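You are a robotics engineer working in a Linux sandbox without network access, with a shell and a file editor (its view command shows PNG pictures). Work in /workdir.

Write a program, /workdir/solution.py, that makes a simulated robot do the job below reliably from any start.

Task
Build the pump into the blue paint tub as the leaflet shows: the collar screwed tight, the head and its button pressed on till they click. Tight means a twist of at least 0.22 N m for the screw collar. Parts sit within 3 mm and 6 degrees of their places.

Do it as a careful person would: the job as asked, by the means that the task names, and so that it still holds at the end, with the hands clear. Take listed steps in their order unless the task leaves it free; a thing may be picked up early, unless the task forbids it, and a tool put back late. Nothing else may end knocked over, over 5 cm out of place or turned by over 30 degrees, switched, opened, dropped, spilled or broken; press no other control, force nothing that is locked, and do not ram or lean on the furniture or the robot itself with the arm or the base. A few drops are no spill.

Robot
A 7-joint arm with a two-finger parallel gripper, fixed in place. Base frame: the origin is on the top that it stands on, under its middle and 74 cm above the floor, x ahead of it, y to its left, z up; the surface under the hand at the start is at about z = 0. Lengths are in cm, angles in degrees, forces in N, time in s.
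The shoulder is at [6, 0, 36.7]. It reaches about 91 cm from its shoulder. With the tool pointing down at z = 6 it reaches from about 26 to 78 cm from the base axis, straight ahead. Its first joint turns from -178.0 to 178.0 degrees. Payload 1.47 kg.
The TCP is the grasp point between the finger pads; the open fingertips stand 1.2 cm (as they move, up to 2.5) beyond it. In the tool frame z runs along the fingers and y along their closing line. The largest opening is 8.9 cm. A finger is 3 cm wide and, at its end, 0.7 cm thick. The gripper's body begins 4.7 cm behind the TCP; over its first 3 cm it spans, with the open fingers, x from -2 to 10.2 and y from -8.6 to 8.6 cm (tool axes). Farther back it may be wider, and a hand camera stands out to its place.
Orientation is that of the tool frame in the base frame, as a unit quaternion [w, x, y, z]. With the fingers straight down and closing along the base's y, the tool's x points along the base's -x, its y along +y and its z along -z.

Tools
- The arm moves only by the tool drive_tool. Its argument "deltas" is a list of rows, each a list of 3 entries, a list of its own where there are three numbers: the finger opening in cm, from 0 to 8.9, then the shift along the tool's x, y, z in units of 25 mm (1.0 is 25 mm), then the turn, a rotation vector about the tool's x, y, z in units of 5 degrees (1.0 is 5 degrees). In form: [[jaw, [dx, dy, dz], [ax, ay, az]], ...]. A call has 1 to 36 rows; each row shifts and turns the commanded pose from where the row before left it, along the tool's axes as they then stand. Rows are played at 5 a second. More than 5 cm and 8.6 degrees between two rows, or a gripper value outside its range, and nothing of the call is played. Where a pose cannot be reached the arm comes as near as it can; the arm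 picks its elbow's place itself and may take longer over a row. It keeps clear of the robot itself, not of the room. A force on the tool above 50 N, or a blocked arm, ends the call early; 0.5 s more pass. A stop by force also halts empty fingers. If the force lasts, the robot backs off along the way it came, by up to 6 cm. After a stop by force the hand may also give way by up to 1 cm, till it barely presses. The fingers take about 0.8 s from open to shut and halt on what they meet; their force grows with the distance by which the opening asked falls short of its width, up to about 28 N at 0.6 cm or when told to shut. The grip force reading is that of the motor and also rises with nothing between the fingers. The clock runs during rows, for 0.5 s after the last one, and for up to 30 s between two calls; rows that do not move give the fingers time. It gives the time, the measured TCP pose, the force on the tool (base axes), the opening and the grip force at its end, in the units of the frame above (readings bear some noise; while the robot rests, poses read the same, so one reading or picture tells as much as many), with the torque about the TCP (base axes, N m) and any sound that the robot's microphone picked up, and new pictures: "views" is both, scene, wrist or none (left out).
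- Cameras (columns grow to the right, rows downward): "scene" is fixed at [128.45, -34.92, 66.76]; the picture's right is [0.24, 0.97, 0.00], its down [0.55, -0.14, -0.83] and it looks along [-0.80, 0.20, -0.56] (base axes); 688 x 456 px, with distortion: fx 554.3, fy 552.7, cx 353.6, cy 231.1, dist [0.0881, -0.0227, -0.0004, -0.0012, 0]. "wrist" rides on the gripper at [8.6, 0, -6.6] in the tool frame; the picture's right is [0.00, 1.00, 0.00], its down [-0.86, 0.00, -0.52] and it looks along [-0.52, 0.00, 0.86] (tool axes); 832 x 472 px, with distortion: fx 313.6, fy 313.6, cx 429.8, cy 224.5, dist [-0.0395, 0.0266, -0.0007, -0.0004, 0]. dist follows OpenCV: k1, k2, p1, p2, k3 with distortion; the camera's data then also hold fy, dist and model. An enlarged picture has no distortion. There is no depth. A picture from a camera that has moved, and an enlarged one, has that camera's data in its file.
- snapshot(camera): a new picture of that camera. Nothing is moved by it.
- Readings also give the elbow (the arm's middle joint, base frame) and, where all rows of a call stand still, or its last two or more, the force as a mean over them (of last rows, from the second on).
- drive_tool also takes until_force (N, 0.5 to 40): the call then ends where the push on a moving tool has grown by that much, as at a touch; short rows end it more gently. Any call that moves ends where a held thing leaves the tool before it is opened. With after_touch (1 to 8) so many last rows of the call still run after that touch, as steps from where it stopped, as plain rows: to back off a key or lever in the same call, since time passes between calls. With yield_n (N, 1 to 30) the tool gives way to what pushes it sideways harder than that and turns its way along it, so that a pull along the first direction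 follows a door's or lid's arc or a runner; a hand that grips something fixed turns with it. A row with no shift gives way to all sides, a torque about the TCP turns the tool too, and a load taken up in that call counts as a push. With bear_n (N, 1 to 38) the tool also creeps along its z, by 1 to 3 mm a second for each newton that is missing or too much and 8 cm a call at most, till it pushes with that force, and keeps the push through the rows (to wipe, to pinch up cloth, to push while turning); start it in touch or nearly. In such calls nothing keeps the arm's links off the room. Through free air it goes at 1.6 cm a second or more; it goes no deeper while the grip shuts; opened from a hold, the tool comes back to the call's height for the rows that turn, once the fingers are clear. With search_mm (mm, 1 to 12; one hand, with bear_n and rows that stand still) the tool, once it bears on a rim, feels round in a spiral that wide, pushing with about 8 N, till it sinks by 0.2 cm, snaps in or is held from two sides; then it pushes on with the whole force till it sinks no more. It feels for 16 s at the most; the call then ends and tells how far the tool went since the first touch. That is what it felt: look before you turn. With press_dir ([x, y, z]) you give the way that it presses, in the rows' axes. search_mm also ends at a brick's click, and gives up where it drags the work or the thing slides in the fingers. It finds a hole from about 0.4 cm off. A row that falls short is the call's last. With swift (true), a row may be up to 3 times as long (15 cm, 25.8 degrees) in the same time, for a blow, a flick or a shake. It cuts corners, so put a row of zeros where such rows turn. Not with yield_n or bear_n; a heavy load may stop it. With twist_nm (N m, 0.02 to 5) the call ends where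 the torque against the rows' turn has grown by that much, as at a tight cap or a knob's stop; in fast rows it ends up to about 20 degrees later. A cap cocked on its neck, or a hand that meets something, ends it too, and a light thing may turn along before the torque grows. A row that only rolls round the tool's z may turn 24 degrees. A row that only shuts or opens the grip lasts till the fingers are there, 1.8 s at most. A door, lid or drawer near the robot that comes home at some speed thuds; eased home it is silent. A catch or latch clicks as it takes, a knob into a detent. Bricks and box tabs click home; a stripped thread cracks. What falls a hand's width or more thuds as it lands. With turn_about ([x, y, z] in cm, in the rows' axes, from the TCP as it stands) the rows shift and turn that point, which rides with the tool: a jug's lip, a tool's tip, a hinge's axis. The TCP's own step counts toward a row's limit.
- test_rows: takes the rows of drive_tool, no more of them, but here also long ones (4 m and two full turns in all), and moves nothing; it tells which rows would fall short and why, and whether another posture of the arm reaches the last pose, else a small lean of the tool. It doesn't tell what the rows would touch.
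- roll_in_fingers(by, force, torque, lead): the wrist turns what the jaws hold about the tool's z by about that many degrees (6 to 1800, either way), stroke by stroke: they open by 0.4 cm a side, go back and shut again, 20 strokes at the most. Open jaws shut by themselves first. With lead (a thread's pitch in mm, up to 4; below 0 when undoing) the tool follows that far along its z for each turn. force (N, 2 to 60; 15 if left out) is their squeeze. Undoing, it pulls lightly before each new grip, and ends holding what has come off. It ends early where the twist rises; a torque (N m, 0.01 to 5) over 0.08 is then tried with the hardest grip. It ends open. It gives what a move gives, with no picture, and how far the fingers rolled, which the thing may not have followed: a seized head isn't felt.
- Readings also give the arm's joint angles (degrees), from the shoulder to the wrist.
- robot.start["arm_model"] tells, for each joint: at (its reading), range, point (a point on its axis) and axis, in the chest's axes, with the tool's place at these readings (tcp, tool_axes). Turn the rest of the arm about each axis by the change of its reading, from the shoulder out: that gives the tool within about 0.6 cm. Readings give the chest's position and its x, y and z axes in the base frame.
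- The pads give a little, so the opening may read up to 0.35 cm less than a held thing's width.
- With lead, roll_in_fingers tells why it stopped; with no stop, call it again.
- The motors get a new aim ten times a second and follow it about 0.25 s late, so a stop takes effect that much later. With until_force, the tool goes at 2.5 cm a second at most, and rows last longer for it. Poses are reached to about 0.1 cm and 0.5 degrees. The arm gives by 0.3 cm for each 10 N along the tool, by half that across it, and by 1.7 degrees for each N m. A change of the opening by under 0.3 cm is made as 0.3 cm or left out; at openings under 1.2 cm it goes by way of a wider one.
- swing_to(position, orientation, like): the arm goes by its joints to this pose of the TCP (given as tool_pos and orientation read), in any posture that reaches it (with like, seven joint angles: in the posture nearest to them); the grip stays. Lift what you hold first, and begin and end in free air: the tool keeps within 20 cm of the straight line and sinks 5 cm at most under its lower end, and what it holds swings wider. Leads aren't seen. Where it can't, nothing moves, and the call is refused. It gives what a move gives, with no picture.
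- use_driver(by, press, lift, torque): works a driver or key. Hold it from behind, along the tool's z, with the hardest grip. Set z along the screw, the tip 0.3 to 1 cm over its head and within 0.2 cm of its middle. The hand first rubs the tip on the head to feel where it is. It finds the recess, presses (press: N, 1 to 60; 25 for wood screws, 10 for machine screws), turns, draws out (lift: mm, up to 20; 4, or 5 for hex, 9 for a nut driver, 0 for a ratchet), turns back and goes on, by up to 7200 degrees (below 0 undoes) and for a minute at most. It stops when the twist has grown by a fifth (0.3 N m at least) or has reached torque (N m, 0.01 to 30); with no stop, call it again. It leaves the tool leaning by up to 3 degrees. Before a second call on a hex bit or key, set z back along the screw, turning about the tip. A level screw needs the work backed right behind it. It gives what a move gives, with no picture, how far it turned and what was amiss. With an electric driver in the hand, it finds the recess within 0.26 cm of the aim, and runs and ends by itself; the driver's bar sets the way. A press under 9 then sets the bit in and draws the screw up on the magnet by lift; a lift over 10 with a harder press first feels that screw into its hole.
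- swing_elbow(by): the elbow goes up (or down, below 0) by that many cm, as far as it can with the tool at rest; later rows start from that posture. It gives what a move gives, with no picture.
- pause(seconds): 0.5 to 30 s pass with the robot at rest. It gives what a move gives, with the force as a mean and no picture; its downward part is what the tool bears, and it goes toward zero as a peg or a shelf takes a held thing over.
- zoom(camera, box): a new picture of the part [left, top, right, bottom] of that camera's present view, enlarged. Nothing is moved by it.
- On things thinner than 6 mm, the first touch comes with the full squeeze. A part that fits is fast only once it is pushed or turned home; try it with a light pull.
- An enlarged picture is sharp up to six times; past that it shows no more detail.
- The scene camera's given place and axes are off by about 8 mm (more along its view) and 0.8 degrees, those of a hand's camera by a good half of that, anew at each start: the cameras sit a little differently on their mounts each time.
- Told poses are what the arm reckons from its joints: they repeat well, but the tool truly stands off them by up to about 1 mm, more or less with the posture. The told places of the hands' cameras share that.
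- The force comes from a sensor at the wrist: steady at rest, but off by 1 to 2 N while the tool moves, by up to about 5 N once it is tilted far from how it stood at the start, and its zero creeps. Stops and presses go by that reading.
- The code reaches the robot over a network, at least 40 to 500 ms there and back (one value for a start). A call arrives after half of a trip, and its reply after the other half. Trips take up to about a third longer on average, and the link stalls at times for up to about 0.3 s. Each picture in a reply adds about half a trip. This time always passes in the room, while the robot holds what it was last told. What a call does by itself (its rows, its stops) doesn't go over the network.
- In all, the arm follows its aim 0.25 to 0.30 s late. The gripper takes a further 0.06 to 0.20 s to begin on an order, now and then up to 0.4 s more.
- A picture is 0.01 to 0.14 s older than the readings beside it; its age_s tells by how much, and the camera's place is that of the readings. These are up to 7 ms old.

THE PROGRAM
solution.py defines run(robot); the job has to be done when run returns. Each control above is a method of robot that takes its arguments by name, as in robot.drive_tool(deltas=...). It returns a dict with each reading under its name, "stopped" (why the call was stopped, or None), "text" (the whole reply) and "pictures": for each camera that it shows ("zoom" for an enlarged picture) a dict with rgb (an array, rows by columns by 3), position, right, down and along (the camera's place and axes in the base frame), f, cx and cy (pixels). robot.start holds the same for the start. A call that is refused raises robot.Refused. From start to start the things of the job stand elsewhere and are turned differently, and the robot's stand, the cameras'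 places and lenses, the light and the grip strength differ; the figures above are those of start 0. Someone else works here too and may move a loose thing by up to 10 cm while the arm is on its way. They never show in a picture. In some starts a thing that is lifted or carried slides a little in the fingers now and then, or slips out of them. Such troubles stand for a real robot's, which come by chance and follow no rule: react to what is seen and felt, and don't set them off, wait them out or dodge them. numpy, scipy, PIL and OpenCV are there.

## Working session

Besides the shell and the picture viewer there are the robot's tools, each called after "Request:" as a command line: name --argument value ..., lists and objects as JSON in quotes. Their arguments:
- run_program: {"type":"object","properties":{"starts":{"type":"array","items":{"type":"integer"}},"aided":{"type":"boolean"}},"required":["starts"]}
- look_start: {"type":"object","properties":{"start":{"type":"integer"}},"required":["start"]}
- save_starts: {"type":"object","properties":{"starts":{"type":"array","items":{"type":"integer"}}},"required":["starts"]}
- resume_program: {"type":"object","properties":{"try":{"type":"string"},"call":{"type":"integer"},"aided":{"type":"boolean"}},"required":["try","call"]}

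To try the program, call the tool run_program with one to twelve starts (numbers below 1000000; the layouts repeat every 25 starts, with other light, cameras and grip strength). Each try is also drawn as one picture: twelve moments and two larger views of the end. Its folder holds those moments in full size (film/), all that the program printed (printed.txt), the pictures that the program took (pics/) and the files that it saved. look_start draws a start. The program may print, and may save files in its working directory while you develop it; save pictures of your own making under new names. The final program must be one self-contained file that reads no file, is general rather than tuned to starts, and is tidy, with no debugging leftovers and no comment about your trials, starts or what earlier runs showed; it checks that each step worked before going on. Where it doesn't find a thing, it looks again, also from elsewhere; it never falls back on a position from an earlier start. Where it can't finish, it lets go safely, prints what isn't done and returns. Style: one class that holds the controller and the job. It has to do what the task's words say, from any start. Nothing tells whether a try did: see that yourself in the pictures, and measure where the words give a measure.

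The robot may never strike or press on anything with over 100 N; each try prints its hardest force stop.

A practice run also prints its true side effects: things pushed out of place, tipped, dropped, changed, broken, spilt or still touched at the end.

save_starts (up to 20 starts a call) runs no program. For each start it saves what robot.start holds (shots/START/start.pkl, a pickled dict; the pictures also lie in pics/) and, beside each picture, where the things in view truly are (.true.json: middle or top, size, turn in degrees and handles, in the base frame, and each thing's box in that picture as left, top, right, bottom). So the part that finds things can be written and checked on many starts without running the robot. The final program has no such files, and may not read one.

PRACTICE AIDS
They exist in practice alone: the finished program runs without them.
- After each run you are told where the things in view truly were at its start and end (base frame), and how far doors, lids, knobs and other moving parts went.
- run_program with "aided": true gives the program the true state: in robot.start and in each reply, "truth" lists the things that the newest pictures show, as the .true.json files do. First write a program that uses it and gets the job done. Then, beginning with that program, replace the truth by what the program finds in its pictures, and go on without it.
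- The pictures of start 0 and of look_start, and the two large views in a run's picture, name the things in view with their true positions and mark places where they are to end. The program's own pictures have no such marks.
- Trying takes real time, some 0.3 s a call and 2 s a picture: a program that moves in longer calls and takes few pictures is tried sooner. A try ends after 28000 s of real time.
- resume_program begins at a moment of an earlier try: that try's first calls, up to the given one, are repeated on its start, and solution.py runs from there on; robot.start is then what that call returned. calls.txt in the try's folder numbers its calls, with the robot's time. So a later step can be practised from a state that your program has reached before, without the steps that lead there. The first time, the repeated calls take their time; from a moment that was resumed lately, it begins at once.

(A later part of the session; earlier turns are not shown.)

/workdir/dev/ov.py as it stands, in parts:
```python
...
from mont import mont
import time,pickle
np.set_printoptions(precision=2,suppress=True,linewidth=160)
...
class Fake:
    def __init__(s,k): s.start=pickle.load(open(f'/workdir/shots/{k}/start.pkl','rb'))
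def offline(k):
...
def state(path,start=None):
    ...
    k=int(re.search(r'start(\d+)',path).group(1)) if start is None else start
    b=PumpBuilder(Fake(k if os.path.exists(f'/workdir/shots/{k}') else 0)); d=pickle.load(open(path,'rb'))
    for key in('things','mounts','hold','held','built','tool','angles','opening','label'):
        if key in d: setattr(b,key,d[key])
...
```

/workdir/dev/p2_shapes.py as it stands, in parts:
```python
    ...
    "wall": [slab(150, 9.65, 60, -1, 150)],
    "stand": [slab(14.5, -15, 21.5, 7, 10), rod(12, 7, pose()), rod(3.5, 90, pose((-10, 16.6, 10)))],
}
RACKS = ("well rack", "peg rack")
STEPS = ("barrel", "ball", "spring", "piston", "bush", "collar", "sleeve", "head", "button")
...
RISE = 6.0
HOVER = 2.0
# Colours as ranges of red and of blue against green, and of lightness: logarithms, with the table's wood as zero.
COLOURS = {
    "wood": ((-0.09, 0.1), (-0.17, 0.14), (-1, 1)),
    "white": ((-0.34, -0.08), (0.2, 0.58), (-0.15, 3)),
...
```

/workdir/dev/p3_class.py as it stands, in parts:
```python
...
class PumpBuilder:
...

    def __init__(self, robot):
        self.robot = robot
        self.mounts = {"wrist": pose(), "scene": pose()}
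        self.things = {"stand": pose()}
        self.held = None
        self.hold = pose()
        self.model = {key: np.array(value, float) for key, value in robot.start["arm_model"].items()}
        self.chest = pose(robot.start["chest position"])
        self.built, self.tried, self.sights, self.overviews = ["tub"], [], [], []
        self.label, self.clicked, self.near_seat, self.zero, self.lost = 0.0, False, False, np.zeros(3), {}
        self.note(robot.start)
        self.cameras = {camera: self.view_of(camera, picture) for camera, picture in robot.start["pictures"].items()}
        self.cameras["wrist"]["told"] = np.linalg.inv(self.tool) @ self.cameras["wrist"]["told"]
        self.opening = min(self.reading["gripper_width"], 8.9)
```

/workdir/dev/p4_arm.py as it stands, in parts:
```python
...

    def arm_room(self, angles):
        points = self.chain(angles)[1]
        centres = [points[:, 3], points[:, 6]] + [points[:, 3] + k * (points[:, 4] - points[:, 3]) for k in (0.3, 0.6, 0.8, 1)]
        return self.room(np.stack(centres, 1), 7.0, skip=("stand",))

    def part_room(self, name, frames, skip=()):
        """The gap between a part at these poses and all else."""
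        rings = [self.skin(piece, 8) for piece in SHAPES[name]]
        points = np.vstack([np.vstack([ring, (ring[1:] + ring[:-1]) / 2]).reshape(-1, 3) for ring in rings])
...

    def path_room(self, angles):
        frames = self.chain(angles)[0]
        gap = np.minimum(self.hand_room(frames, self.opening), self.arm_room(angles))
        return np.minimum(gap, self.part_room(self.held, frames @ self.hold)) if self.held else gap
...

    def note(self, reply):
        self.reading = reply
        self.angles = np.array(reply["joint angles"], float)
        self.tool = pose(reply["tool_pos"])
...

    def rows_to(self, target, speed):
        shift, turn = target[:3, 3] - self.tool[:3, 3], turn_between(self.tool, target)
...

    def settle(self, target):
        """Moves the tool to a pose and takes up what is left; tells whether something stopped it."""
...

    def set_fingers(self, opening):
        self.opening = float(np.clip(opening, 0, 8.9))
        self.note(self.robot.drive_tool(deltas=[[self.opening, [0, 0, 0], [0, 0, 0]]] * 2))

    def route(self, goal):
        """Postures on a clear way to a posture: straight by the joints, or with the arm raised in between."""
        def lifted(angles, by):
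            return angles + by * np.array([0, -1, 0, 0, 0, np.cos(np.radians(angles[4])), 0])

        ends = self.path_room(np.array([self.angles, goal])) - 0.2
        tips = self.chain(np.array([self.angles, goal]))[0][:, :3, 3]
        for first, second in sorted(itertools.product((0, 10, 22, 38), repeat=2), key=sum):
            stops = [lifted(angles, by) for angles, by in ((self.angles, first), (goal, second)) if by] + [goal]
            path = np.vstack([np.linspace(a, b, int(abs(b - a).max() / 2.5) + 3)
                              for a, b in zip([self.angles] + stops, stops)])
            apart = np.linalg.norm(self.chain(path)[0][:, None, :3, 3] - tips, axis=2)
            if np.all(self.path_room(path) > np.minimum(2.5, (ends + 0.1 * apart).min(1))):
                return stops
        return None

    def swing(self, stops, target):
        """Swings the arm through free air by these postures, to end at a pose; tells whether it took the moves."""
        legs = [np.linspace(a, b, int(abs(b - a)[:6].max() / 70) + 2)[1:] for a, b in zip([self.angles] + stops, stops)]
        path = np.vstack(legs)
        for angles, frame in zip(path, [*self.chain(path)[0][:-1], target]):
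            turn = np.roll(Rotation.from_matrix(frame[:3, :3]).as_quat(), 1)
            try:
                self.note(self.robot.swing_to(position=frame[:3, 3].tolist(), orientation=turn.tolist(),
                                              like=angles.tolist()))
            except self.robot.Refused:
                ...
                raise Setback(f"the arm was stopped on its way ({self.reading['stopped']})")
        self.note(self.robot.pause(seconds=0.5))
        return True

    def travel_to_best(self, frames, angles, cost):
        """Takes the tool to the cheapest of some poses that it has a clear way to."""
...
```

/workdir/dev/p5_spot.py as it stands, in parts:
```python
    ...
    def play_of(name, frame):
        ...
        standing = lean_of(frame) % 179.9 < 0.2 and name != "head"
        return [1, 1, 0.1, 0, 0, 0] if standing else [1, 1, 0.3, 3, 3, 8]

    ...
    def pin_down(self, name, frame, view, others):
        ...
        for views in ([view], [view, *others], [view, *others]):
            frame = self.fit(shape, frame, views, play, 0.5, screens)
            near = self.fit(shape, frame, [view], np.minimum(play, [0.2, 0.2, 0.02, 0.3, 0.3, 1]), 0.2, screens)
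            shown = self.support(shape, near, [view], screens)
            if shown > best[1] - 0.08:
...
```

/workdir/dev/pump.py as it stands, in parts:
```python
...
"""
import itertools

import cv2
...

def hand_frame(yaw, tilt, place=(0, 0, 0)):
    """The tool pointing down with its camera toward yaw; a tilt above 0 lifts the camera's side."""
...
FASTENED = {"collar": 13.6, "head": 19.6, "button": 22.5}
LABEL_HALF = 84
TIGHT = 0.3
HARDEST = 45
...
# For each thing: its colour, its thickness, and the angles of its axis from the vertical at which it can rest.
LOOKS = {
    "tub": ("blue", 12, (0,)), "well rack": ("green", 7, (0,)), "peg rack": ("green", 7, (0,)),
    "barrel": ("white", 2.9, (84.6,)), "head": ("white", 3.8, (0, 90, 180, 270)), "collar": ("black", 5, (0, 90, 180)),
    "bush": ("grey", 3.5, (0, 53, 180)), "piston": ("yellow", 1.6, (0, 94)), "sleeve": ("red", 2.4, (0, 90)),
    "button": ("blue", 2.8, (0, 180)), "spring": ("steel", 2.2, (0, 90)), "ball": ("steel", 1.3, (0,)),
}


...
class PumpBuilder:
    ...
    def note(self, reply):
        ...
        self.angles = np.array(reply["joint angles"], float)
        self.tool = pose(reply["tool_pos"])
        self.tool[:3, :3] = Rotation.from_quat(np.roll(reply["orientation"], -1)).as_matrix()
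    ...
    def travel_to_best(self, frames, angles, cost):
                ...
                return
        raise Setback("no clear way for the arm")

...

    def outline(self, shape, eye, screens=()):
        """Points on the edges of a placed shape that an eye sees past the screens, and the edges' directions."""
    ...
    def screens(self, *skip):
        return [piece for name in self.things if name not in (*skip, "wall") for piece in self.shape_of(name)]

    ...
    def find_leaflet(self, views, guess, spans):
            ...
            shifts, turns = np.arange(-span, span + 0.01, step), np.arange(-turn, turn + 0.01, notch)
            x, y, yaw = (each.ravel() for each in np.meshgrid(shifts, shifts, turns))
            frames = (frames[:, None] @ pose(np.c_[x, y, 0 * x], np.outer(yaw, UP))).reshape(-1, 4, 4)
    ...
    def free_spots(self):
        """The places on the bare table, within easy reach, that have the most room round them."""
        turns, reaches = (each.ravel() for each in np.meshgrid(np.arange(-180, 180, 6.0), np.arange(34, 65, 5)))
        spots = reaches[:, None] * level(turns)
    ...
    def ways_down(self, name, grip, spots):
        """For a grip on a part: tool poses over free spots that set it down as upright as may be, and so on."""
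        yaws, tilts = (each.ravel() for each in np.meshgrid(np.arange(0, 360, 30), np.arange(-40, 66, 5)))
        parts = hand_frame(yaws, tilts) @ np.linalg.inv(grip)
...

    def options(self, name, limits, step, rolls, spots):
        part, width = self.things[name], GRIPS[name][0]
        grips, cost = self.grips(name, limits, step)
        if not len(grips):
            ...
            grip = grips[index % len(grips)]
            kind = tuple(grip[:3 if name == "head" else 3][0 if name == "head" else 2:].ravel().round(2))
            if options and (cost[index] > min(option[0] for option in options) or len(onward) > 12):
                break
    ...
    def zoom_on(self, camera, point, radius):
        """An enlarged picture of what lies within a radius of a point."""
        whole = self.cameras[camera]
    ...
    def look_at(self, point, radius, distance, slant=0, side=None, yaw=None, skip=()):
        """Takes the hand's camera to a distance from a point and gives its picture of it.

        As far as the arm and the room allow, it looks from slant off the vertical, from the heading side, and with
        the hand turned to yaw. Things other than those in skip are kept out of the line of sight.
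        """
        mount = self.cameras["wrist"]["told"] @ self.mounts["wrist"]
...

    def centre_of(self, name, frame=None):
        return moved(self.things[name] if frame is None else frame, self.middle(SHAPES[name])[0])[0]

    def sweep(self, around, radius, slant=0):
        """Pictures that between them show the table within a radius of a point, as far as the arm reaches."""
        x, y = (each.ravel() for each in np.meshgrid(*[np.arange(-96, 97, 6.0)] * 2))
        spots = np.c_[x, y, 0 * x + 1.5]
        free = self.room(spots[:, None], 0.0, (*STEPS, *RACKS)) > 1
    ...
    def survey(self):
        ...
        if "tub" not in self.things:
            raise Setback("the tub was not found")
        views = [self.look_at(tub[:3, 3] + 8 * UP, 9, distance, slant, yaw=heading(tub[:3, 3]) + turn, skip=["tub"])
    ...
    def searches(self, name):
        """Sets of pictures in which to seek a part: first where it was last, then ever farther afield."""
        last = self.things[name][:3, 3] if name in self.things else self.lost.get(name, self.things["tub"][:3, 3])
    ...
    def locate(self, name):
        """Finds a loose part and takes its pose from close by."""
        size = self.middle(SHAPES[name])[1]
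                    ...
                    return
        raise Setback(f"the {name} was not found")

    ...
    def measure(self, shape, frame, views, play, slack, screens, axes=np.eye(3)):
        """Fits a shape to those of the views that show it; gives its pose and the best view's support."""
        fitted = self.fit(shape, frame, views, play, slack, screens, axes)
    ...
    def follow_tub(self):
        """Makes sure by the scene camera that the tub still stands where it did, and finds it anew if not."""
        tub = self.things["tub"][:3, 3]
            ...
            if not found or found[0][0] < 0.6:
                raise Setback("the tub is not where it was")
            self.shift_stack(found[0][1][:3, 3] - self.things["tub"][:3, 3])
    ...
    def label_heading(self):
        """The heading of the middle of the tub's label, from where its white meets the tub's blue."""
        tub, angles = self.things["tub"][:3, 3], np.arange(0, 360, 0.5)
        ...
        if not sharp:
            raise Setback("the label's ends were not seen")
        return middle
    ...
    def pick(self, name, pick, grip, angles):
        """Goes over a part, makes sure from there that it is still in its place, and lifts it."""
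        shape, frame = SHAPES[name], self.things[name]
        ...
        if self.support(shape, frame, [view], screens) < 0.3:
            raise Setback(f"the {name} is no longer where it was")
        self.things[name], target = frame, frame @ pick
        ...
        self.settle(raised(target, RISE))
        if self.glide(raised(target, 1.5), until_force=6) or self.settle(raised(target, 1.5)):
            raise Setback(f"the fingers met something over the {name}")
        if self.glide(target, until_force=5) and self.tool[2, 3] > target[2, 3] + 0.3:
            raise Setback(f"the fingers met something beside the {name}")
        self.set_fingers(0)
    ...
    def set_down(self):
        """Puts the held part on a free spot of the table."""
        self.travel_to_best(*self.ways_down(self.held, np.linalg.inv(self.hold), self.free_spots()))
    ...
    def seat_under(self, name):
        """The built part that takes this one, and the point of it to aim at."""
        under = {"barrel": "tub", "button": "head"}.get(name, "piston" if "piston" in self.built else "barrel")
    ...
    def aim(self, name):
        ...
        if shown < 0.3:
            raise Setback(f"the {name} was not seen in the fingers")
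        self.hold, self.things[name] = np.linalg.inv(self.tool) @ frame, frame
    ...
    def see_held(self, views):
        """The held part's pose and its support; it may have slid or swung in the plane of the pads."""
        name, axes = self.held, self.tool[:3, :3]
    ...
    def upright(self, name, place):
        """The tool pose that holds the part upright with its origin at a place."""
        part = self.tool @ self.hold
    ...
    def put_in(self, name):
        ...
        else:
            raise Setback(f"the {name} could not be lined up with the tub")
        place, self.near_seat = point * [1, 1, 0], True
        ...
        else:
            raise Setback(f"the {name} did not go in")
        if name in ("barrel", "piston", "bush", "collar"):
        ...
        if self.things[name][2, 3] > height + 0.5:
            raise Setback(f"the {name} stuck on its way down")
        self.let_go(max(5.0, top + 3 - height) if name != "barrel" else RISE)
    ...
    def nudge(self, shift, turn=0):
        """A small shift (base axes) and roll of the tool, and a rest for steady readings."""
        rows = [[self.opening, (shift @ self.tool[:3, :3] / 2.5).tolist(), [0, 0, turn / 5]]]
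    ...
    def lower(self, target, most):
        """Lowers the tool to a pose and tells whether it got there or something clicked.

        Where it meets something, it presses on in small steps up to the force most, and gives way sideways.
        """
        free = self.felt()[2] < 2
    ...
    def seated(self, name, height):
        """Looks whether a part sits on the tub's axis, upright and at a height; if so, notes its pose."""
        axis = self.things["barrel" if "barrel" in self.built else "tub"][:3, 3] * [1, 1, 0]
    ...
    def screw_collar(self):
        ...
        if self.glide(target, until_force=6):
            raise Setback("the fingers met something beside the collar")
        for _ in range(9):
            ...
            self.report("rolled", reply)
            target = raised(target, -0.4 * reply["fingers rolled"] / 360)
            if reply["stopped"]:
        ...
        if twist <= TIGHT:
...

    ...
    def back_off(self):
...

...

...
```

```bash
cd /workdir/dev; mkdir -p bak1; cp p[0-9]*.py log.py bak1/; python3 - <<'E'
def sub(p,*pairs):
    s=open(p).read()
    for a,b in pairs:
        assert s.count(a)==1,(p,a,s.count(a)); s=s.replace(a,b)
    open(p,'w').write(s)
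def cut(p,a,b,new):
    s=open(p).read(); i=s.index(a); j=s.index(b,i) if b else len(s); open(p,'w').write(s[:i]+new+s[j:])
sub('p2_shapes.py',('''rod(3.5, 90, pose((-10, 16.6, 10)))],
''','''rod(3.5, 90, pose((-10, 16.6, 10)))],
    "column": [rod(7.5, 33, pose((6, 0, 10)))],
'''))
cut('p3_class.py','    def __init__',None,'''    def __init__(self, robot):
        self.robot = robot
        self.model = {key: np.array(value, float) for key, value in robot.start["arm_model"].items()}
        self.chest = pose(robot.start["chest position"])
        self.mounts = {"wrist": pose(), "scene": pose()}  # how each camera sits off its told pose
        self.things = {"stand": pose(), "column": pose()}  # the map: each known thing's pose
        self.lost = {}  # where a part that is not on the map was last
        self.overviews, self.sights = [], []  # pictures of the table, and of the part that is to be picked
        self.label = 0.0  # the heading of the middle of the tub's label
        self.built = ["tub"]
        self.held, self.hold, self.width = None, pose(), 0.0  # the part in the fingers, its pose there, their gap
        self.tried = []  # the tool poses in which the present part has been approached
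        self.near_seat = self.clicked = False
        self.zero = np.zeros(3)
        self.note(robot.start)
        self.opening = min(self.reading["gripper_width"], 8.9)
        self.cameras = {camera: self.view_of(camera, picture) for camera, picture in robot.start["pictures"].items()}
        self.cameras["wrist"]["told"] = np.linalg.inv(self.tool) @ self.cameras["wrist"]["told"]
''')
cut('p4_arm.py','    def arm_room','    def part_room','''    def arm_room(self, angles):
        """The gap between the arm's links in these postures and all else."""
        _, shoulder, _, elbow, forearm, _, wrist = np.moveaxis(self.chain(angles)[1], 1, 0)
        centres = [shoulder + k * (elbow - shoulder) for k in (0.6, 0.8)]
        centres += [elbow + k * (forearm - elbow) for k in (0, 0.2, 0.4, 0.6, 0.8, 1)] + [wrist]
        return self.room(np.stack(centres, 1), 7.0, skip=["column"])

''')
sub('p4_arm.py',('np.minimum(self.hand_room(frames, self.opening), self.arm_room(angles))','np.minimum(self.hand_room(frames, self.opening), self.arm_room(angles) + 1.5)'),
('''    def path_room(self, angles):
''','''    def path_room(self, angles):
        """The gap that the arm, the hand and what it holds have in these postures."""
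'''),
('''    def note(self, reply):
''','''    def note(self, reply):
        """Takes in the readings of a reply."""
'''))
cut('p4_arm.py','    def rows_to','    def settle','''    def drive(self, rows, **stops):
        """Plays rows of (shift, turn) in the tool's axes; tells whether something stopped them."""
        deltas = [[self.opening, (shift / 2.5).tolist(), (turn / 5).tolist()] for shift, turn in np.array(rows, float)]
        self.note(self.robot.drive_tool(deltas=deltas, **stops))
        self.check_hold()
        return bool(self.reading["stopped"])

    def check_hold(self):
        if self.held and abs(self.reading["gripper_width"] - self.width) > 0.4:
            raise Setback(f"the {self.held} slipped in the fingers or out of them")

    def glide(self, target, speed=10, **stops):
        """Moves the tool in a straight line at a speed (cm/s); tells whether something stopped it."""
        shift, turn = target[:3, 3] - self.tool[:3, 3], turn_between(self.tool, target)
        count = int(np.ceil(max(np.linalg.norm(shift) / (speed / 5), np.linalg.norm(turn) / 7, 0.1)))
        axes = (pose(turn=np.outer(np.arange(count) / count, turn)) @ self.tool)[:, :3, :3]
        rows = np.array([shift, turn]) @ axes / count
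        return any(self.drive(rows[first:first + 36], **stops) for first in range(0, count, 36))

''')
cut('p4_arm.py','    def set_fingers','    def swing(','''    def set_fingers(self, opening):
        self.opening = float(np.clip(opening, 0, 8.9))
        self.drive([STILL, STILL])

    def route(self, goal):
        """Postures on a clear way to a posture: straight by the joints, or with the arm raised in between."""
        def detours(angles):
            lift = np.array([0, -1, 0, 0, 0, np.cos(np.radians(angles[4])), 0])
            above, cost = self.postures(raised(self.chain(angles[None])[0], 10), angles)
            above = above[0] if np.isfinite(cost[0]) else angles + 10 * lift
            drawn_in = np.r_[angles[0], DRAWN_IN, angles[6]]
            return [[], [angles + 10 * lift], [angles + 22 * lift], [above], [angles + 38 * lift], [above, drawn_in]]

        ends = np.array([self.angles, goal])
        away, back = detours(self.angles), detours(goal)
        tips, room_at_ends = self.chain(ends)[0][:, :3, 3], self.path_room(ends)
        low, high = self.model["range"].T
        for margin, growth in ((2.5, 0.1), (1.0, 0.03)):
            for first, second in sorted(itertools.product(range(len(away)), repeat=2), key=sum):
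                stops = away[first] + back[second][::-1] + [goal]
                path = np.vstack([np.linspace(a, b, int(abs(b - a).max() / 2.5) + 3)
                                  for a, b in zip([self.angles] + stops, stops)])
                apart = np.linalg.norm(self.chain(path)[0][:, None, :3, 3] - tips, axis=2)
                needed = np.minimum(margin, (room_at_ends - 0.2 + growth * apart).min(1))
                if np.all((stops > low + 1) & (stops < high - 1)) and np.all(self.path_room(path) > needed):
                    return stops
        return None

''')
sub('p4_arm.py',('''        self.note(self.robot.pause(seconds=0.5))
        return True
''','''        self.note(self.robot.pause(seconds=0.5))
        self.check_hold()
        return True
'''))
sub('p2_shapes.py',('HOVER = 2.0\n','HOVER = 2.0\nSTILL = np.zeros((2, 3))\nDRAWN_IN = (-28, 0, 116, 0, 92)\n'))
sub('p5_spot.py',('''        return [1, 1, 0.1, 0, 0, 0] if standing else [1, 1, 0.3, 3, 3, 8]''','''        if standing:
            return [1, 1, 0.2 if name == "ball" else 0.04, 0, 0, 0]
        return [1, 1, 0.05 if name == "spring" else 0.3, 3, 3, 8]'''),
('''            frame = self.fit(shape, frame, views, play, 0.5, screens)
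''','''            frame = self.fit(shape, frame, views, play, 0.5, screens)
            frame = raised(frame, max(0.0, -0.1 - self.lowest(name, frame)))
'''))
E
cat > t18.py <<'E'
from t4 import *
import sys
b=setup(0); F,P,A=b.chain(np.array([[0,*DRAWN_IN,0.]])); print(F[0,:3,3],F[0,:3,2],P[0], b.model['range'].tolist())
E
OMP_NUM_THREADS=1 python3 t18.py; cat t5.py | head -30; cat t6.py | head -30
```

```text
[38.44  0.01 49.31] [-0. -0. -1.] [[ 6.    0.01 36.71]
 [ 6.    0.01 36.71]
 [-7.75  0.01 62.58]
 [-3.12  0.01 65.04]
 [30.84  0.01 73.99]
 [30.84  0.01 73.99]
 [38.44  0.01 64.29]] [[-175.0, 175.0], [-116.0, 118.0], [-175.0, 175.0], [-3.0, 181.0], [-175.0, 175.0], [-95.0, 178.0], [-175.0, 175.0]]
from ov import *
M=pickle.load(open('mounts.pkl','rb'))
ims=[]
for s in range(20):
    d=SV(s); b=offline(s); b.mounts['wrist']=M[s][0]
    L=tpose(d['truth']['leaflet'])
    u,v=np.meshgrid(np.linspace(-21,21,630),np.linspace(1,0,450))
    P=np.stack([u,-9.65+15.05*v,.3+26.2*v],-1); P=moved(L,P.reshape(-1,3)).reshape(P.shape)
    out=np.zeros(P.shape); best=np.zeros(P.shape[:2]); nrm=L[:3,:3]@np.array([0,-.866,.5])
    for w in d['views']:
        vw=b.view_of('scene' if w['kind']=='scene' else 'wrist',w['pic'])
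        if w['kind']=='tub': continue
        if w['kind']=='scene': b.fit(SHAPES['tub'],M[s][1],[vw],[0,0,0,0,0,0],3.0,mount_play=[.8,.8,1.2,.6,.6,.6])
        px=b.project(vw,P); ray=b.lens(vw)[:3,3]-P; q=b.within(vw,px)*vw['f']*(ray@nrm)/(ray**2).sum(-1)*((-ray@b.lens(vw)[:3,2])>0)
        m=q>best; out[m]=b.sample(np.float32(w['pic']['rgb']),px)[m]; best[m]=q[m]
    ims.append((out[:,:,::-1]*200/np.percentile(out,80)).clip(0,255).astype(np.uint8))
mont(ims,5,390)
from ov import *
S={}; W=[]
def feats(rgb):
    L=np.log(rgb+6); return np.stack([L[...,0]-L[...,1],L[...,2]-L[...,1],L[...,1]],-1)
for s in range(20):
    d=SV(s); b=offline(s); T={NAMES[k]:tpose(t) for k,t in d['truth'].items() if k in NAMES}
    for w in d['views']:
        if w['kind']!='survey': continue
        v=b.view_of('wrist',w['pic']); f=feats(v['rgb'])
        wood=(f[...,0]>.1)&(f[...,0]<.45)&(f[...,1]<-.3)&(f[...,1]>-.9)
        if wood.mean()<.05: continue
        m=np.median(f[wood],0); W.append(m); f=f-m
        sil={n:b.silhouette(v,b.placed(SHAPES[n],T[n])) for n in T}
        big=sil['tub']|sil['leaflet']
        for n in T:
            k=cv2.erode(sil[n].astype(np.uint8),np.ones((5,5),np.uint8))>0
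            if n not in('tub','leaflet'): k&=~big
            if 'rack' in n:
                for o in STEPS: k&=~sil[o]
            p=f[k]
            if len(p): S.setdefault(n,[]).append(p[np.random.randint(len(p),size=40)])
        p=f[cv2.erode(wood.astype(np.uint8),np.ones((9,9),np.uint8))>0]; S.setdefault('wood',[]).append(p[np.random.randint(len(p),size=80)])
W=np.array(W); print('wood',np.percentile(W,[0,5,50,95,100],axis=0))

im=np.full((600,1200,3),255,np.uint8)
col=dict(wood=(100,160,200),barrel=(255,255,0),head=(200,200,0),ball=(255,0,255),spring=(0,128,255),piston=(0,220,220),bush=(128,128,128),collar=(0,0,0),sleeve=(0,0,255),button=(255,0,0))
for k in np.arange(-2,2.1,.5):
    cv2.line(im,(0,int(350-k*170)),(1200,int(350-k*170)),(220,220,220)); cv2.line(im,(int(280+k*170),0),(int(280+k*170),600),(220,220,220))
for n,p in S.items():
    p=np.vstack(p); print(n,len(p),np.percentile(p,[5,50,95],axis=0).T.round(2).astype(float).round(2).tolist())
```

```bash
cd /workdir/dev; cat > ed.py <<'E'
def sub(p,*pairs):
    s=open(p).read()
    for a,b in pairs:
        assert s.count(a)==1,(p,a,s.count(a)); s=s.replace(a,b)
    open(p,'w').write(s)
def cut(p,a,b,new):
    s=open(p).read(); i=s.index(a); j=s.index(b,i) if b else len(s); open(p,'w').write(s[:i]+new+s[j:])
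E
cat > p7_look.py <<'E'

    # Looking

    def hand_shape(self):
        """The fingers and the gripper's body where they are now, as far as they hide things."""
        half = (GRIPS[self.held][0] if self.held else self.reading["gripper_width"]) / 2
        tip = fingertip(2 * half)
        finger = prism([(half, tip - 7), (half + 4.2, tip - 7), (half + 0.75, tip), (half, tip)], 1.55)
        return self.placed([finger, dict(finger, frame=spin(180)), slab(3.8, -6, 6, -24, -4.7)], self.tool)

    def zoom_on(self, camera, point, radius):
        """An enlarged picture of what lies within a radius of a point."""
        whole = self.cameras[camera]
        if camera == "wrist":
            whole = dict(whole, told=self.tool @ whole["told"])
        size = np.array(whole["rgb"].shape[1::-1])
        half = size * np.clip(radius * self.scale(whole, point) / size[1], 1 / 12, 1 / 2)
        centre = np.clip(self.project(whole, point), half, size - half)
        reply = self.robot.zoom(camera=camera, box=np.r_[centre - half, centre + half].round().astype(int).tolist())
        return dict(self.view_of(camera, reply["pictures"]["zoom"]), hand=self.hand_shape())

    def look_at(self, point, radius, distance, slant=0, side=None, yaw=None, skip=()):
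        """Takes the hand's camera to a distance from a point and gives its picture of it.

        As far as the arm and the room allow, it looks from slant off the vertical, from the heading side, and with
        the hand turned to yaw. Things other than those in skip are kept out of the line of sight.
        """
        mount = self.cameras["wrist"]["told"] @ self.mounts["wrist"]
        yaws, tilts = grid(np.arange(0, 360, 20), np.arange(-32, 77, 12))
        frames = hand_frame(yaws, tilts)
        outward = -frames[:, :3, :3] @ mount[:3, :3] @ unit(np.array([0, -0.27, 1]))
        eyes = point + distance * outward
        frames[:, :3, 3] = eyes - frames[:, :3, :3] @ mount[:3, 3]
        angles, cost = self.rate(frames, self.opening, 0)
        cost += ((np.degrees(np.arccos(outward[:, 2])) - slant) / 12) ** 2 + abs(angles - self.angles).max(1) / 150
        cost += 20 * self.blocked(self.screens(*skip, self.held), point, eyes)
        cost += np.where(self.hand_room(frames, self.opening) > 2.5, 0, np.inf)
        cost += 0 if side is None else (wrapped(heading(outward) - side) / 30) ** 2
        cost += 0 if yaw is None else (wrapped(yaws - yaw) / 20) ** 2
        self.travel_to_best(frames, angles, cost)
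        return self.zoom_on("wrist", point, radius)

    def sweep(self, around, radius, slant=0):
        """Pictures that between them show the table within a radius of a point, as far as the arm reaches."""
        x, y = grid(np.arange(-12, 97, 6.0), np.arange(-96, 97, 6.0))
        spots = np.c_[x, y, 0 * x + 1.5]
        free = self.room(spots[:, None], 0.0, (*STEPS, *RACKS)) > 1
        spots = spots[free & (abs(np.hypot(x, y) - 57) < 41) & (np.hypot(x - around[0], y - around[1]) < radius)]
        views = []
        for _ in range(14):
            apart = np.linalg.norm(spots[:, None] - spots, axis=2)
            crowd = (apart < 24).sum(1)
            if crowd.max(initial=0) < (3 if views else 1):
                break
            aim = (crowd - 0.02 * (apart * (apart < 24)).sum(1) / crowd).argmax()
            seen = apart[aim] < 9
            with contextlib.suppress(Setback):
                views.append(self.look_at(spots[aim], 22, 52, slant, skip=STEPS))
                eye = self.lens(views[-1])[:3, 3]
                seen |= self.sees(views[-1], spots, 12) & ~self.blocked(self.screens(*STEPS, *RACKS), spots, eye)
            spots = spots[~seen]
        return views

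    def find_tub(self):
        """Finds the tub and the leaflet roughly; where the arm hides them, it is drawn in and turned aside."""
        start, best = self.angles, 0.0
        for turn in (None, 0, 35, -35, 70, -70):
            if turn is not None:
                goal = np.r_[start[0] + turn, DRAWN_IN, start[6]]
                with contextlib.suppress(Setback):
                    self.travel(self.chain(goal[None])[0][0], goal)
            views = [self.zoom_on(camera, 0 * UP, 1000) for camera in ("scene", "wrist")[:1 if turn is None else 2]]
            known, self.things = self.things, {name: self.things[name] for name in ("stand", "column")}
            tubs, self.things = self.find("tub", views), known
            if tubs and tubs[0][0] > 0.6:
                score, leaflet = self.find_leaflet(views, tubs[0][1], [(60, 4, 180, 10), (4, 1.5, 9, 3), (1.5, 0.5, 3, 1)])
                if score > best:
                    best = score
                    self.things.update(tub=tubs[0][1], leaflet=leaflet, wall=leaflet)
                if score > 0.3:
                    break
        if "tub" not in self.things:
            raise Setback("the tub was not found")

    def tune_cameras(self):
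        """Corrects the cameras' mounts, and the tub's place, by pictures of the tub from all round."""
        shape, tub = SHAPES["tub"], self.things["tub"]
        middle = tub[:3, 3] + 8 * UP
        views = [self.look_at(middle, 9, distance, slant, yaw=heading(middle) + turn, skip=["tub"])
                 for turn, slant, distance in ((-120, 0, 36), (-60, 25, 30), (0, 10, 40), (60, 25, 30), (120, 0, 36))]
        tub = self.fit(shape, tub, views, [3, 3, 0, 0, 0, 0], 4)
        for _ in range(2):
            tub = self.fit(shape, tub, views, [2, 2, 0.15, 0, 0, 0], 2, mount_play=[0.5] * 6)
        self.report("tuned", [self.support(shape, tub, [view]) for view in views])  # dev
        if min(self.support(shape, tub, [view]) for view in views) < 0.3:
            self.mounts["wrist"] = pose()
            raise Setback("the tub did not look the same from all sides")
        self.things["tub"] = tub
        scene = self.zoom_on("scene", middle, 12)
        for slack in (3, 0.5):
            self.fit(shape, tub, [scene], [0] * 6, slack, mount_play=[0.8, 0.8, 1.2, 0.6, 0.6, 0.6])

    def survey(self):
        """Finds the tub and the leaflet, tunes the cameras, and maps the table."""
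        self.find_tub()
        self.tune_cameras()
        self.overviews = self.sweep(self.things["tub"][:3, 3], 54)
        leaflet = self.find_leaflet(self.overviews, self.things["leaflet"], [(5, 1, 4, 2), (1, 0.25, 1.5, 0.5)])[1]
        self.things.update(leaflet=leaflet, wall=leaflet)
        for name in LOOKS:
            found = self.find(name, self.overviews) if name != "tub" else None
            if found and found[0][0] > 0.6:
                self.things[name] = found[0][1]

    def refresh(self, view, skip):
        """Brings the map up to date on the loose things that have come into a picture or have moved in it."""
        for name in LOOKS:
            if name in self.built or name in (skip, "ball"):
                continue
            known = name in self.things and self.sees(view, self.centre_of(name))
            if not known or self.support(SHAPES[name], self.things[name], [view], self.screens(name)) < 0.25:
                found = self.find(name, [view])
                if found and found[0][0] > (0.85 if known else 1.0):
                    self.things[name] = found[0][1]

    def searches(self, name):
        """Sets of pictures in which to seek a part: first where it was last, then ever farther afield."""
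        tub = self.things["tub"][:3, 3]
        if name in self.things:
            self.lost[name] = self.centre_of(name)
            self.things.pop(name)
        last = self.lost.get(name, tub) * [1, 1, 0]
        if name in self.lost:
            with contextlib.suppress(Setback):
                view = self.look_at(last, 15, 38, skip=STEPS)
                self.refresh(view, name)
                yield [view]
            yield self.sweep(last, 25)
        yield self.sweep(tub, 54, 20)
        yield self.sweep(tub, 90)

    def locate(self, name):
        """Finds a loose part and takes its pose from close by."""
        size = self.middle(SHAPES[name])[1]
        for views in self.searches(name):
            visited = []
            for score, guess in self.find(name, views):
                centre = self.centre_of(name, guess)
                if score < 0.45 or len(visited) > 3 or any(np.linalg.norm(centre - other) < 3 for other in visited):
                    continue
                visited.append(centre)
                with contextlib.suppress(Setback):
                    close = self.look_at(centre, size + 2.5, 20 + size, 32)
                    others = [view for view in views if self.sees(view, centre)]
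                    found = [self.pin_down(name, frame, close, others) for _, frame in self.find(name, [close], [guess])[:3]]
                    frame, shown = max(found, key=lambda each: each[1])
                    self.report(name, score, found, close)  # dev
                    if shown > 0.5:
                        self.things[name], self.sights = frame, [close, *others]
                        return
        raise Setback(f"the {name} was not found")

    def report(self, *what):  # dev
        pass  # dev
  # dev
    def measure(self, shape, frame, views, play, slack, screens, axes=np.eye(3)):
        """Fits a shape to those of the views that show it; gives its pose and the best view's support."""
        fitted = self.fit(shape, frame, views, play, slack, screens, axes)
        supports = [self.support(shape, fitted, [view], screens) for view in views]
        if len(views) > 1 and min(supports) < 0.3:
            options = [self.measure(shape, frame, [view], play, slack, screens, axes) for view in views]
            return max(options, key=lambda option: option[1])
        return fitted, max(supports)

    def shift_stack(self, shift):
        for name in self.built:
            self.things[name] = pose(shift * [1, 1, 0]) @ self.things[name]

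    def measure_stack(self, views, slack):
        """The shift of the tub, with what is built into it, from where the map has it; and the support for that."""
        shape = [piece for name in self.built if name not in IN_BORE for piece in self.shape_of(name)]
        frame, shown = self.measure(shape, pose(), views, [0.5, 0.5, 0, 0, 0, 0], slack, self.screens(*self.built))
        self.report("stack", frame, shown, views)  # dev
        return frame[:3, 3], shown

    def follow_tub(self):
        """Makes sure by the scene camera that the tub still stands where it did, and finds it anew if not."""
        tub = self.things["tub"][:3, 3]
        shift, shown = self.measure_stack([self.zoom_on("scene", tub + 10 * UP, 12)], 0.6)
        if shown > 0.3 and abs(shift).max() < 0.5:
            return
        for distance, radius, slant in ((45, 20, 0), (34, 11, 25), (52, 30, 15), (34, 11, 25)):
            view = self.look_at(self.things["tub"][:3, 3] + 9 * UP, radius, distance, slant, skip=[*STEPS, "tub"])
            shift, shown = self.measure_stack([view], 1.0)
            if shown > 0.45:
                self.shift_stack(shift)
                return
            stack = {name: self.things.pop(name) for name in self.built}
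            found = self.find("tub", [view])
            self.things.update(stack)
            if found and found[0][0] > 0.5:
                self.shift_stack(found[0][1][:3, 3] - self.things["tub"][:3, 3])
        raise Setback("the tub is not where it was")

    def label_heading(self):
        """The heading of the middle of the tub's label, from where its white meets the tub's blue."""
        tub, angles = self.things["tub"][:3, 3], np.arange(0, 360, 0.5)
        wall = tub + 7 * level(angles) + np.arange(4.5, 9.6, 0.5)[:, None, None] * UP
        covered = abs(wrapped(angles[:, None] - angles)) < LABEL_HALF
        votes, weights = np.zeros(len(angles)), np.zeros(len(angles))
        view = self.zoom_on("scene", tub + 7 * UP, 9)
        for looks in range(5):
            eye = self.lens(view)[:3, 3]
            hidden = self.blocked([*self.screens("tub"), *view["hand"]], wall.reshape(-1, 3), eye)
            weight = np.clip((unit(eye - wall) * level(angles)).sum(2) - 0.25, 0, 1) * self.scale(view, tub + 7 * UP)
            weight *= ~hidden.reshape(weight.shape) & self.sees(view, wall)
            votes += (weight * (1 - 2 * self.sample(self.likeness(view, "blue"), self.project(view, wall)))).sum(0)
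            weights += weight.sum(0)
            score = covered @ (votes / np.maximum(weights, 20))
            middle = heading(level(angles[score > score.max() - 0.5]).sum(0))
            if looks > 1 and score.max() - score[abs(wrapped(angles - middle)) > 4].max() > 4:
                return middle
            side = middle + (-1) ** looks * LABEL_HALF
            view = self.look_at(tub + 7 * UP + 4 * level(side), 9, 28, 50, side, skip=["tub"])
        raise Setback("the label's ends were not seen")

    def in_bore(self, name):
        """Looks down the barrel, whose bottom is black: the ball shows as a grey disc, the spring as a grey ring."""
        view = self.look_at(self.things["barrel"][:3, 3] * [1, 1, 0] + MOUTH * UP, 2.5, 18, skip=[*STEPS, "tub"])
        barrel, shown = self.measure(SHAPES["barrel"], self.things["barrel"], [view], [0.3, 0.3, 0.05, 0, 0, 0], 0.6,
                                     self.shape_of("tub"))

        def lightness(radii, height):
            rings = barrel[:3, 3] * [1, 1, 0] + np.multiply.outer(radii, level(np.arange(0, 360, 10.0))) + height * UP
            return np.median(self.sample(view["rgb"], self.project(view, rings)).mean(2))

        radii, height = IN_BORE[name]
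        share = lightness(radii, height) / lightness([1.7], MOUTH)
        self.report("bore", name, shown, share, view)  # dev
        return shown > 0.5 and 0.16 < share < 0.6

    def seated(self, name, height):
        """Looks whether a part sits on the tub's axis, upright and at a height; if so, notes its pose."""
        axis = self.things["barrel" if "barrel" in self.built else "tub"][:3, 3] * [1, 1, 0]
        frame = guess = pose(axis + height * UP) @ spin(self.label)
        if name in IN_BORE:
            there = self.in_bore(name)
        else:
            point = axis + (height + self.top_of(name) - 1) * UP
            views = [self.zoom_on("wrist", point, 5), self.zoom_on("scene", point, 7)]
            play = [0.2, 0.2, 0.3, 3, 3, 5 * (name == "head")]
            frame, shown = self.measure(SHAPES[name], guess, views, play, 0.4, self.screens(name))
            self.report("seated", name, frame, shown, views)  # dev
            off = frame[:3, 3] - guess[:3, 3]
            there = shown > 0.55 and np.hypot(*off[:2]) < 0.45 and abs(off[2]) < 0.4 and lean_of(frame) < 7
        if there:
            self.things[name] = frame
        return there

    def in_place(self, name, heights):
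        """Whether a part sits on the tub at one of some heights, as seen from here or else from two other sides."""
        for slant in (None, 35, 50):
            if slant:
                self.follow_tub()
                top = self.things["tub"][:3, 3] + (heights[0] + self.top_of(name)) * UP
                self.look_at(top, 5, 22, slant, skip=[*STEPS, "tub"])
            if any(self.seated(name, height) for height in heights):
                return True
        return False
E
cat > p8_job.py <<'E'

    # Handling parts

    def pick(self, name, pick, grip, angles):
        """Goes over a part, makes sure from there that it is still in its place, and lifts it."""
        frame, width = self.things[name], GRIPS[name][0]
        self.tried.append(frame @ pick)
        self.set_fingers(width + SPREAD)
        self.travel(raised(frame @ pick, RISE), angles)
        view = self.zoom_on("wrist", self.centre_of(name), self.middle(SHAPES[name])[1] + 1.5)
        frame, shown = self.pin_down(name, frame, view, self.sights)
        self.report("pick", name, frame, view)  # dev
        if shown < 0.45 or np.linalg.norm(self.centre_of(name, frame) - self.centre_of(name)) > 0.8:
            raise Setback(f"the {name} is no longer where it was")
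        self.things[name], target = frame, frame @ pick
        self.settle(raised(target, RISE))
        if self.glide(raised(target, 1.5), until_force=6) or self.settle(raised(target, 1.5)):
            raise Setback(f"the fingers met something over the {name}")
        if self.glide(target, until_force=5) and self.tool[2, 3] > target[2, 3] + 0.3:
            raise Setback(f"the fingers met something beside the {name}")
        self.set_fingers(0)
        if abs(self.reading["gripper_width"] - width + 0.12) > 0.4:
            raise Setback(f"the {name} is not between the fingers as it should be")
        self.held, self.width = name, self.reading["gripper_width"]
        self.hold = np.linalg.inv(self.tool) @ target @ np.linalg.inv(grip)
        self.glide(raised(self.tool, RISE), 6)

    def let_go(self, rise):
        self.held = None
        self.set_fingers(self.width + SPREAD)
        self.glide(raised(self.tool, rise), 6)

    def set_down(self):
        """Puts the held part on a free spot of the table."""
        self.near_seat = False
        self.travel_to_best(*self.ways_down(self.held, np.linalg.inv(self.hold), self.free_spots()))
        self.glide(raised(self.tool, -RISE - 0.3), until_force=3)
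        self.let_go(RISE)

    def seat_under(self, name):
        """The built part that takes this one, and the point of it to aim at."""
        under = {"barrel": "tub", "button": "head"}.get(name, "piston" if "piston" in self.built else "barrel")
        return under, moved(self.things[under], self.top_of(under) * UP)[0]

    def aim(self, name):
        """Measures the held part and what takes it in the same pictures; gives the point to aim at, if it is seen."""
        under, point = self.seat_under(name)
        between = (point + self.centre_of(name)) / 2
        views = [self.zoom_on("wrist", between, 8 if name in ("barrel", "piston") else 4.5),
                 self.zoom_on("scene", between, 11 if name == "barrel" else 7)]
        shift, shown = self.measure_stack(views, 0.7)
        if shown < 0.3:
            return None
        self.shift_stack(shift)
        if under != "tub":
            play = [0.1, 0.1, 0.05, 3, 3, 0] if under == "piston" else [0.1, 0.1, 0.05, 1, 1, 0]
            frame, shown = self.measure(SHAPES[under], self.things[under], views, play, 0.3, self.screens(under))
            self.things[under] = frame if shown > 0.3 else self.things[under]
        frame, shown = self.see_held(views)
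        self.report("held", name, frame, shown, views)  # dev
        if shown < 0.3:
            raise Setback(f"the {name} was not seen in the fingers")
        self.hold, self.things[name] = np.linalg.inv(self.tool) @ frame, frame
        return self.seat_under(name)[1]

    def see_held(self, views):
        """The held part's pose and its support; it may have slid or swung in the plane of the pads."""
        name, axes = self.held, self.tool[:3, :3]
        play = np.array([0.5, 0.05, 0.5, 1, 6, 1]) * (1 if name != "ball" else [1, 1, 1, 0, 0, 0])
        pad = (fingertip(GRIPS[name][0]) - 1) * UP
        best = self.things[name], 0.0
        for swing in (0, 10, -10, 22, -22):
            guess = self.tool @ pose(pad, (0, swing, 0)) @ pose(-pad) @ self.hold
            option = self.measure(SHAPES[name], guess, views, play, 1.0, self.screens(name), axes)
            best = max(best, option, key=lambda each: each[1])
            if best[1] > 0.55:
                break
        return best

    def upright(self, name, place):
        """The tool pose that holds the part upright with its origin at a place."""
        part = self.tool @ self.hold
        part = pose(turn=unit(np.cross(part[:3, 2], UP)) * lean_of(part)) @ part
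        if name == "head":
            part = spin(wrapped(self.label - heading(part[:3, 0]))) @ part
        part[:3, 3] = place
        return part @ np.linalg.inv(self.hold)

    def line_up(self, name):
        """Takes the held part upright over the tub; gives the place under it where it has to go down."""
        point, hover = None, LEVELS[name][2] + HOVER
        for _ in range(4):
            if point is None:
                self.follow_tub()
                self.travel_to_best(*self.ways_in(name, np.linalg.inv(self.hold)))
                point = self.seat_under(name)[1]
            aside = np.cross(self.tool[:3, 1], UP) * 2.0 * (name != "barrel")
            self.settle(self.upright(name, point * [1, 1, 0] + aside + hover * UP))
            point = self.aim(name)
            if point is not None and lean_of(self.things[name]) < 3:
                return point * [1, 1, 0]
        raise Setback(f"the {name} could not be lined up with the tub")

    def put_in(self, name):
        """Lines the held part up by sight, lowers it by feel and lets it go."""
        self.near_seat = True
        place, top = self.line_up(name), LEVELS[name][2]
        self.settle(self.upright(name, place + (top + HOVER) * UP))
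        height = self.release_height(name, np.linalg.inv(self.hold))
        entry = max(height, top - 0.8)
        for offset in [0 * UP, *(0.15 * level(np.arange(0, 360, 90.0))), *(0.3 * level(np.arange(30, 360, 60.0)))]:
            self.settle(self.upright(name, place + offset + (top + 0.4) * UP))
            self.tare()
            entered = self.lower(self.upright(name, place + offset + entry * UP), 14)
            self.report("entry", name, offset)  # dev
            if entered:
                break
            self.ease_off()
        else:
            raise Setback(f"the {name} did not go in")
        guide = {"barrel": "tub", "piston": "barrel", "bush": "barrel", "collar": "barrel"}.get(name, name)
        place = self.things[guide][:3, 3] * [1, 1, 0]
        if name == "head":
            self.lower(self.upright(name, place + (FASTENED[name] - 0.6) * UP), HARDEST)
        elif height < entry:
            self.lower(self.upright(name, place + height * UP), 12)
        self.report("lowered", name, height)  # dev
        self.ease_off()
        if self.things[name][2, 3] > height + 0.5:
            raise Setback(f"the {name} stuck on its way down")
        self.let_go(max(5.0, top + 3 - height) if name != "barrel" else RISE)

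    # Working by feel

    def tare(self):
        self.zero = np.array(self.note(self.robot.pause(seconds=0.5))["force"])

    def felt(self):
        return np.array(self.reading["force"]) - self.zero

    def nudge(self, shift, roll=0):
        """A small shift (base axes) and roll of the tool, and a rest for steady readings."""
        self.drive([[shift @ self.tool[:3, :3], roll * UP], STILL, STILL])

    def lower(self, target, most):
        """Lowers the tool to a pose and tells whether it got there or something clicked.

        Where it meets something, it presses on in small steps up to the force most, and gives way sideways.
        """
        free = self.felt()[2] < 2
        for _ in range(60):
            before = self.tool[2, 3]
            if free:
                self.glide(target, until_force=4)
            else:
                self.nudge(self.felt() * [0.012, 0.012, 0] - 0.12 * UP)
                target = pose((self.tool[:3, 3] - target[:3, 3]) * [1, 1, 0]) @ target
                self.report("press")  # dev
            if self.clicked or self.tool[2, 3] < target[2, 3] + 0.15:
                return True
            if self.felt()[2] > most or not free and self.reading["stopped"]:
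                break
            free = not free and self.felt()[2] < 1 and before - self.tool[2, 3] > 0.08
        return False

    def ease_off(self):
        for _ in range(5):
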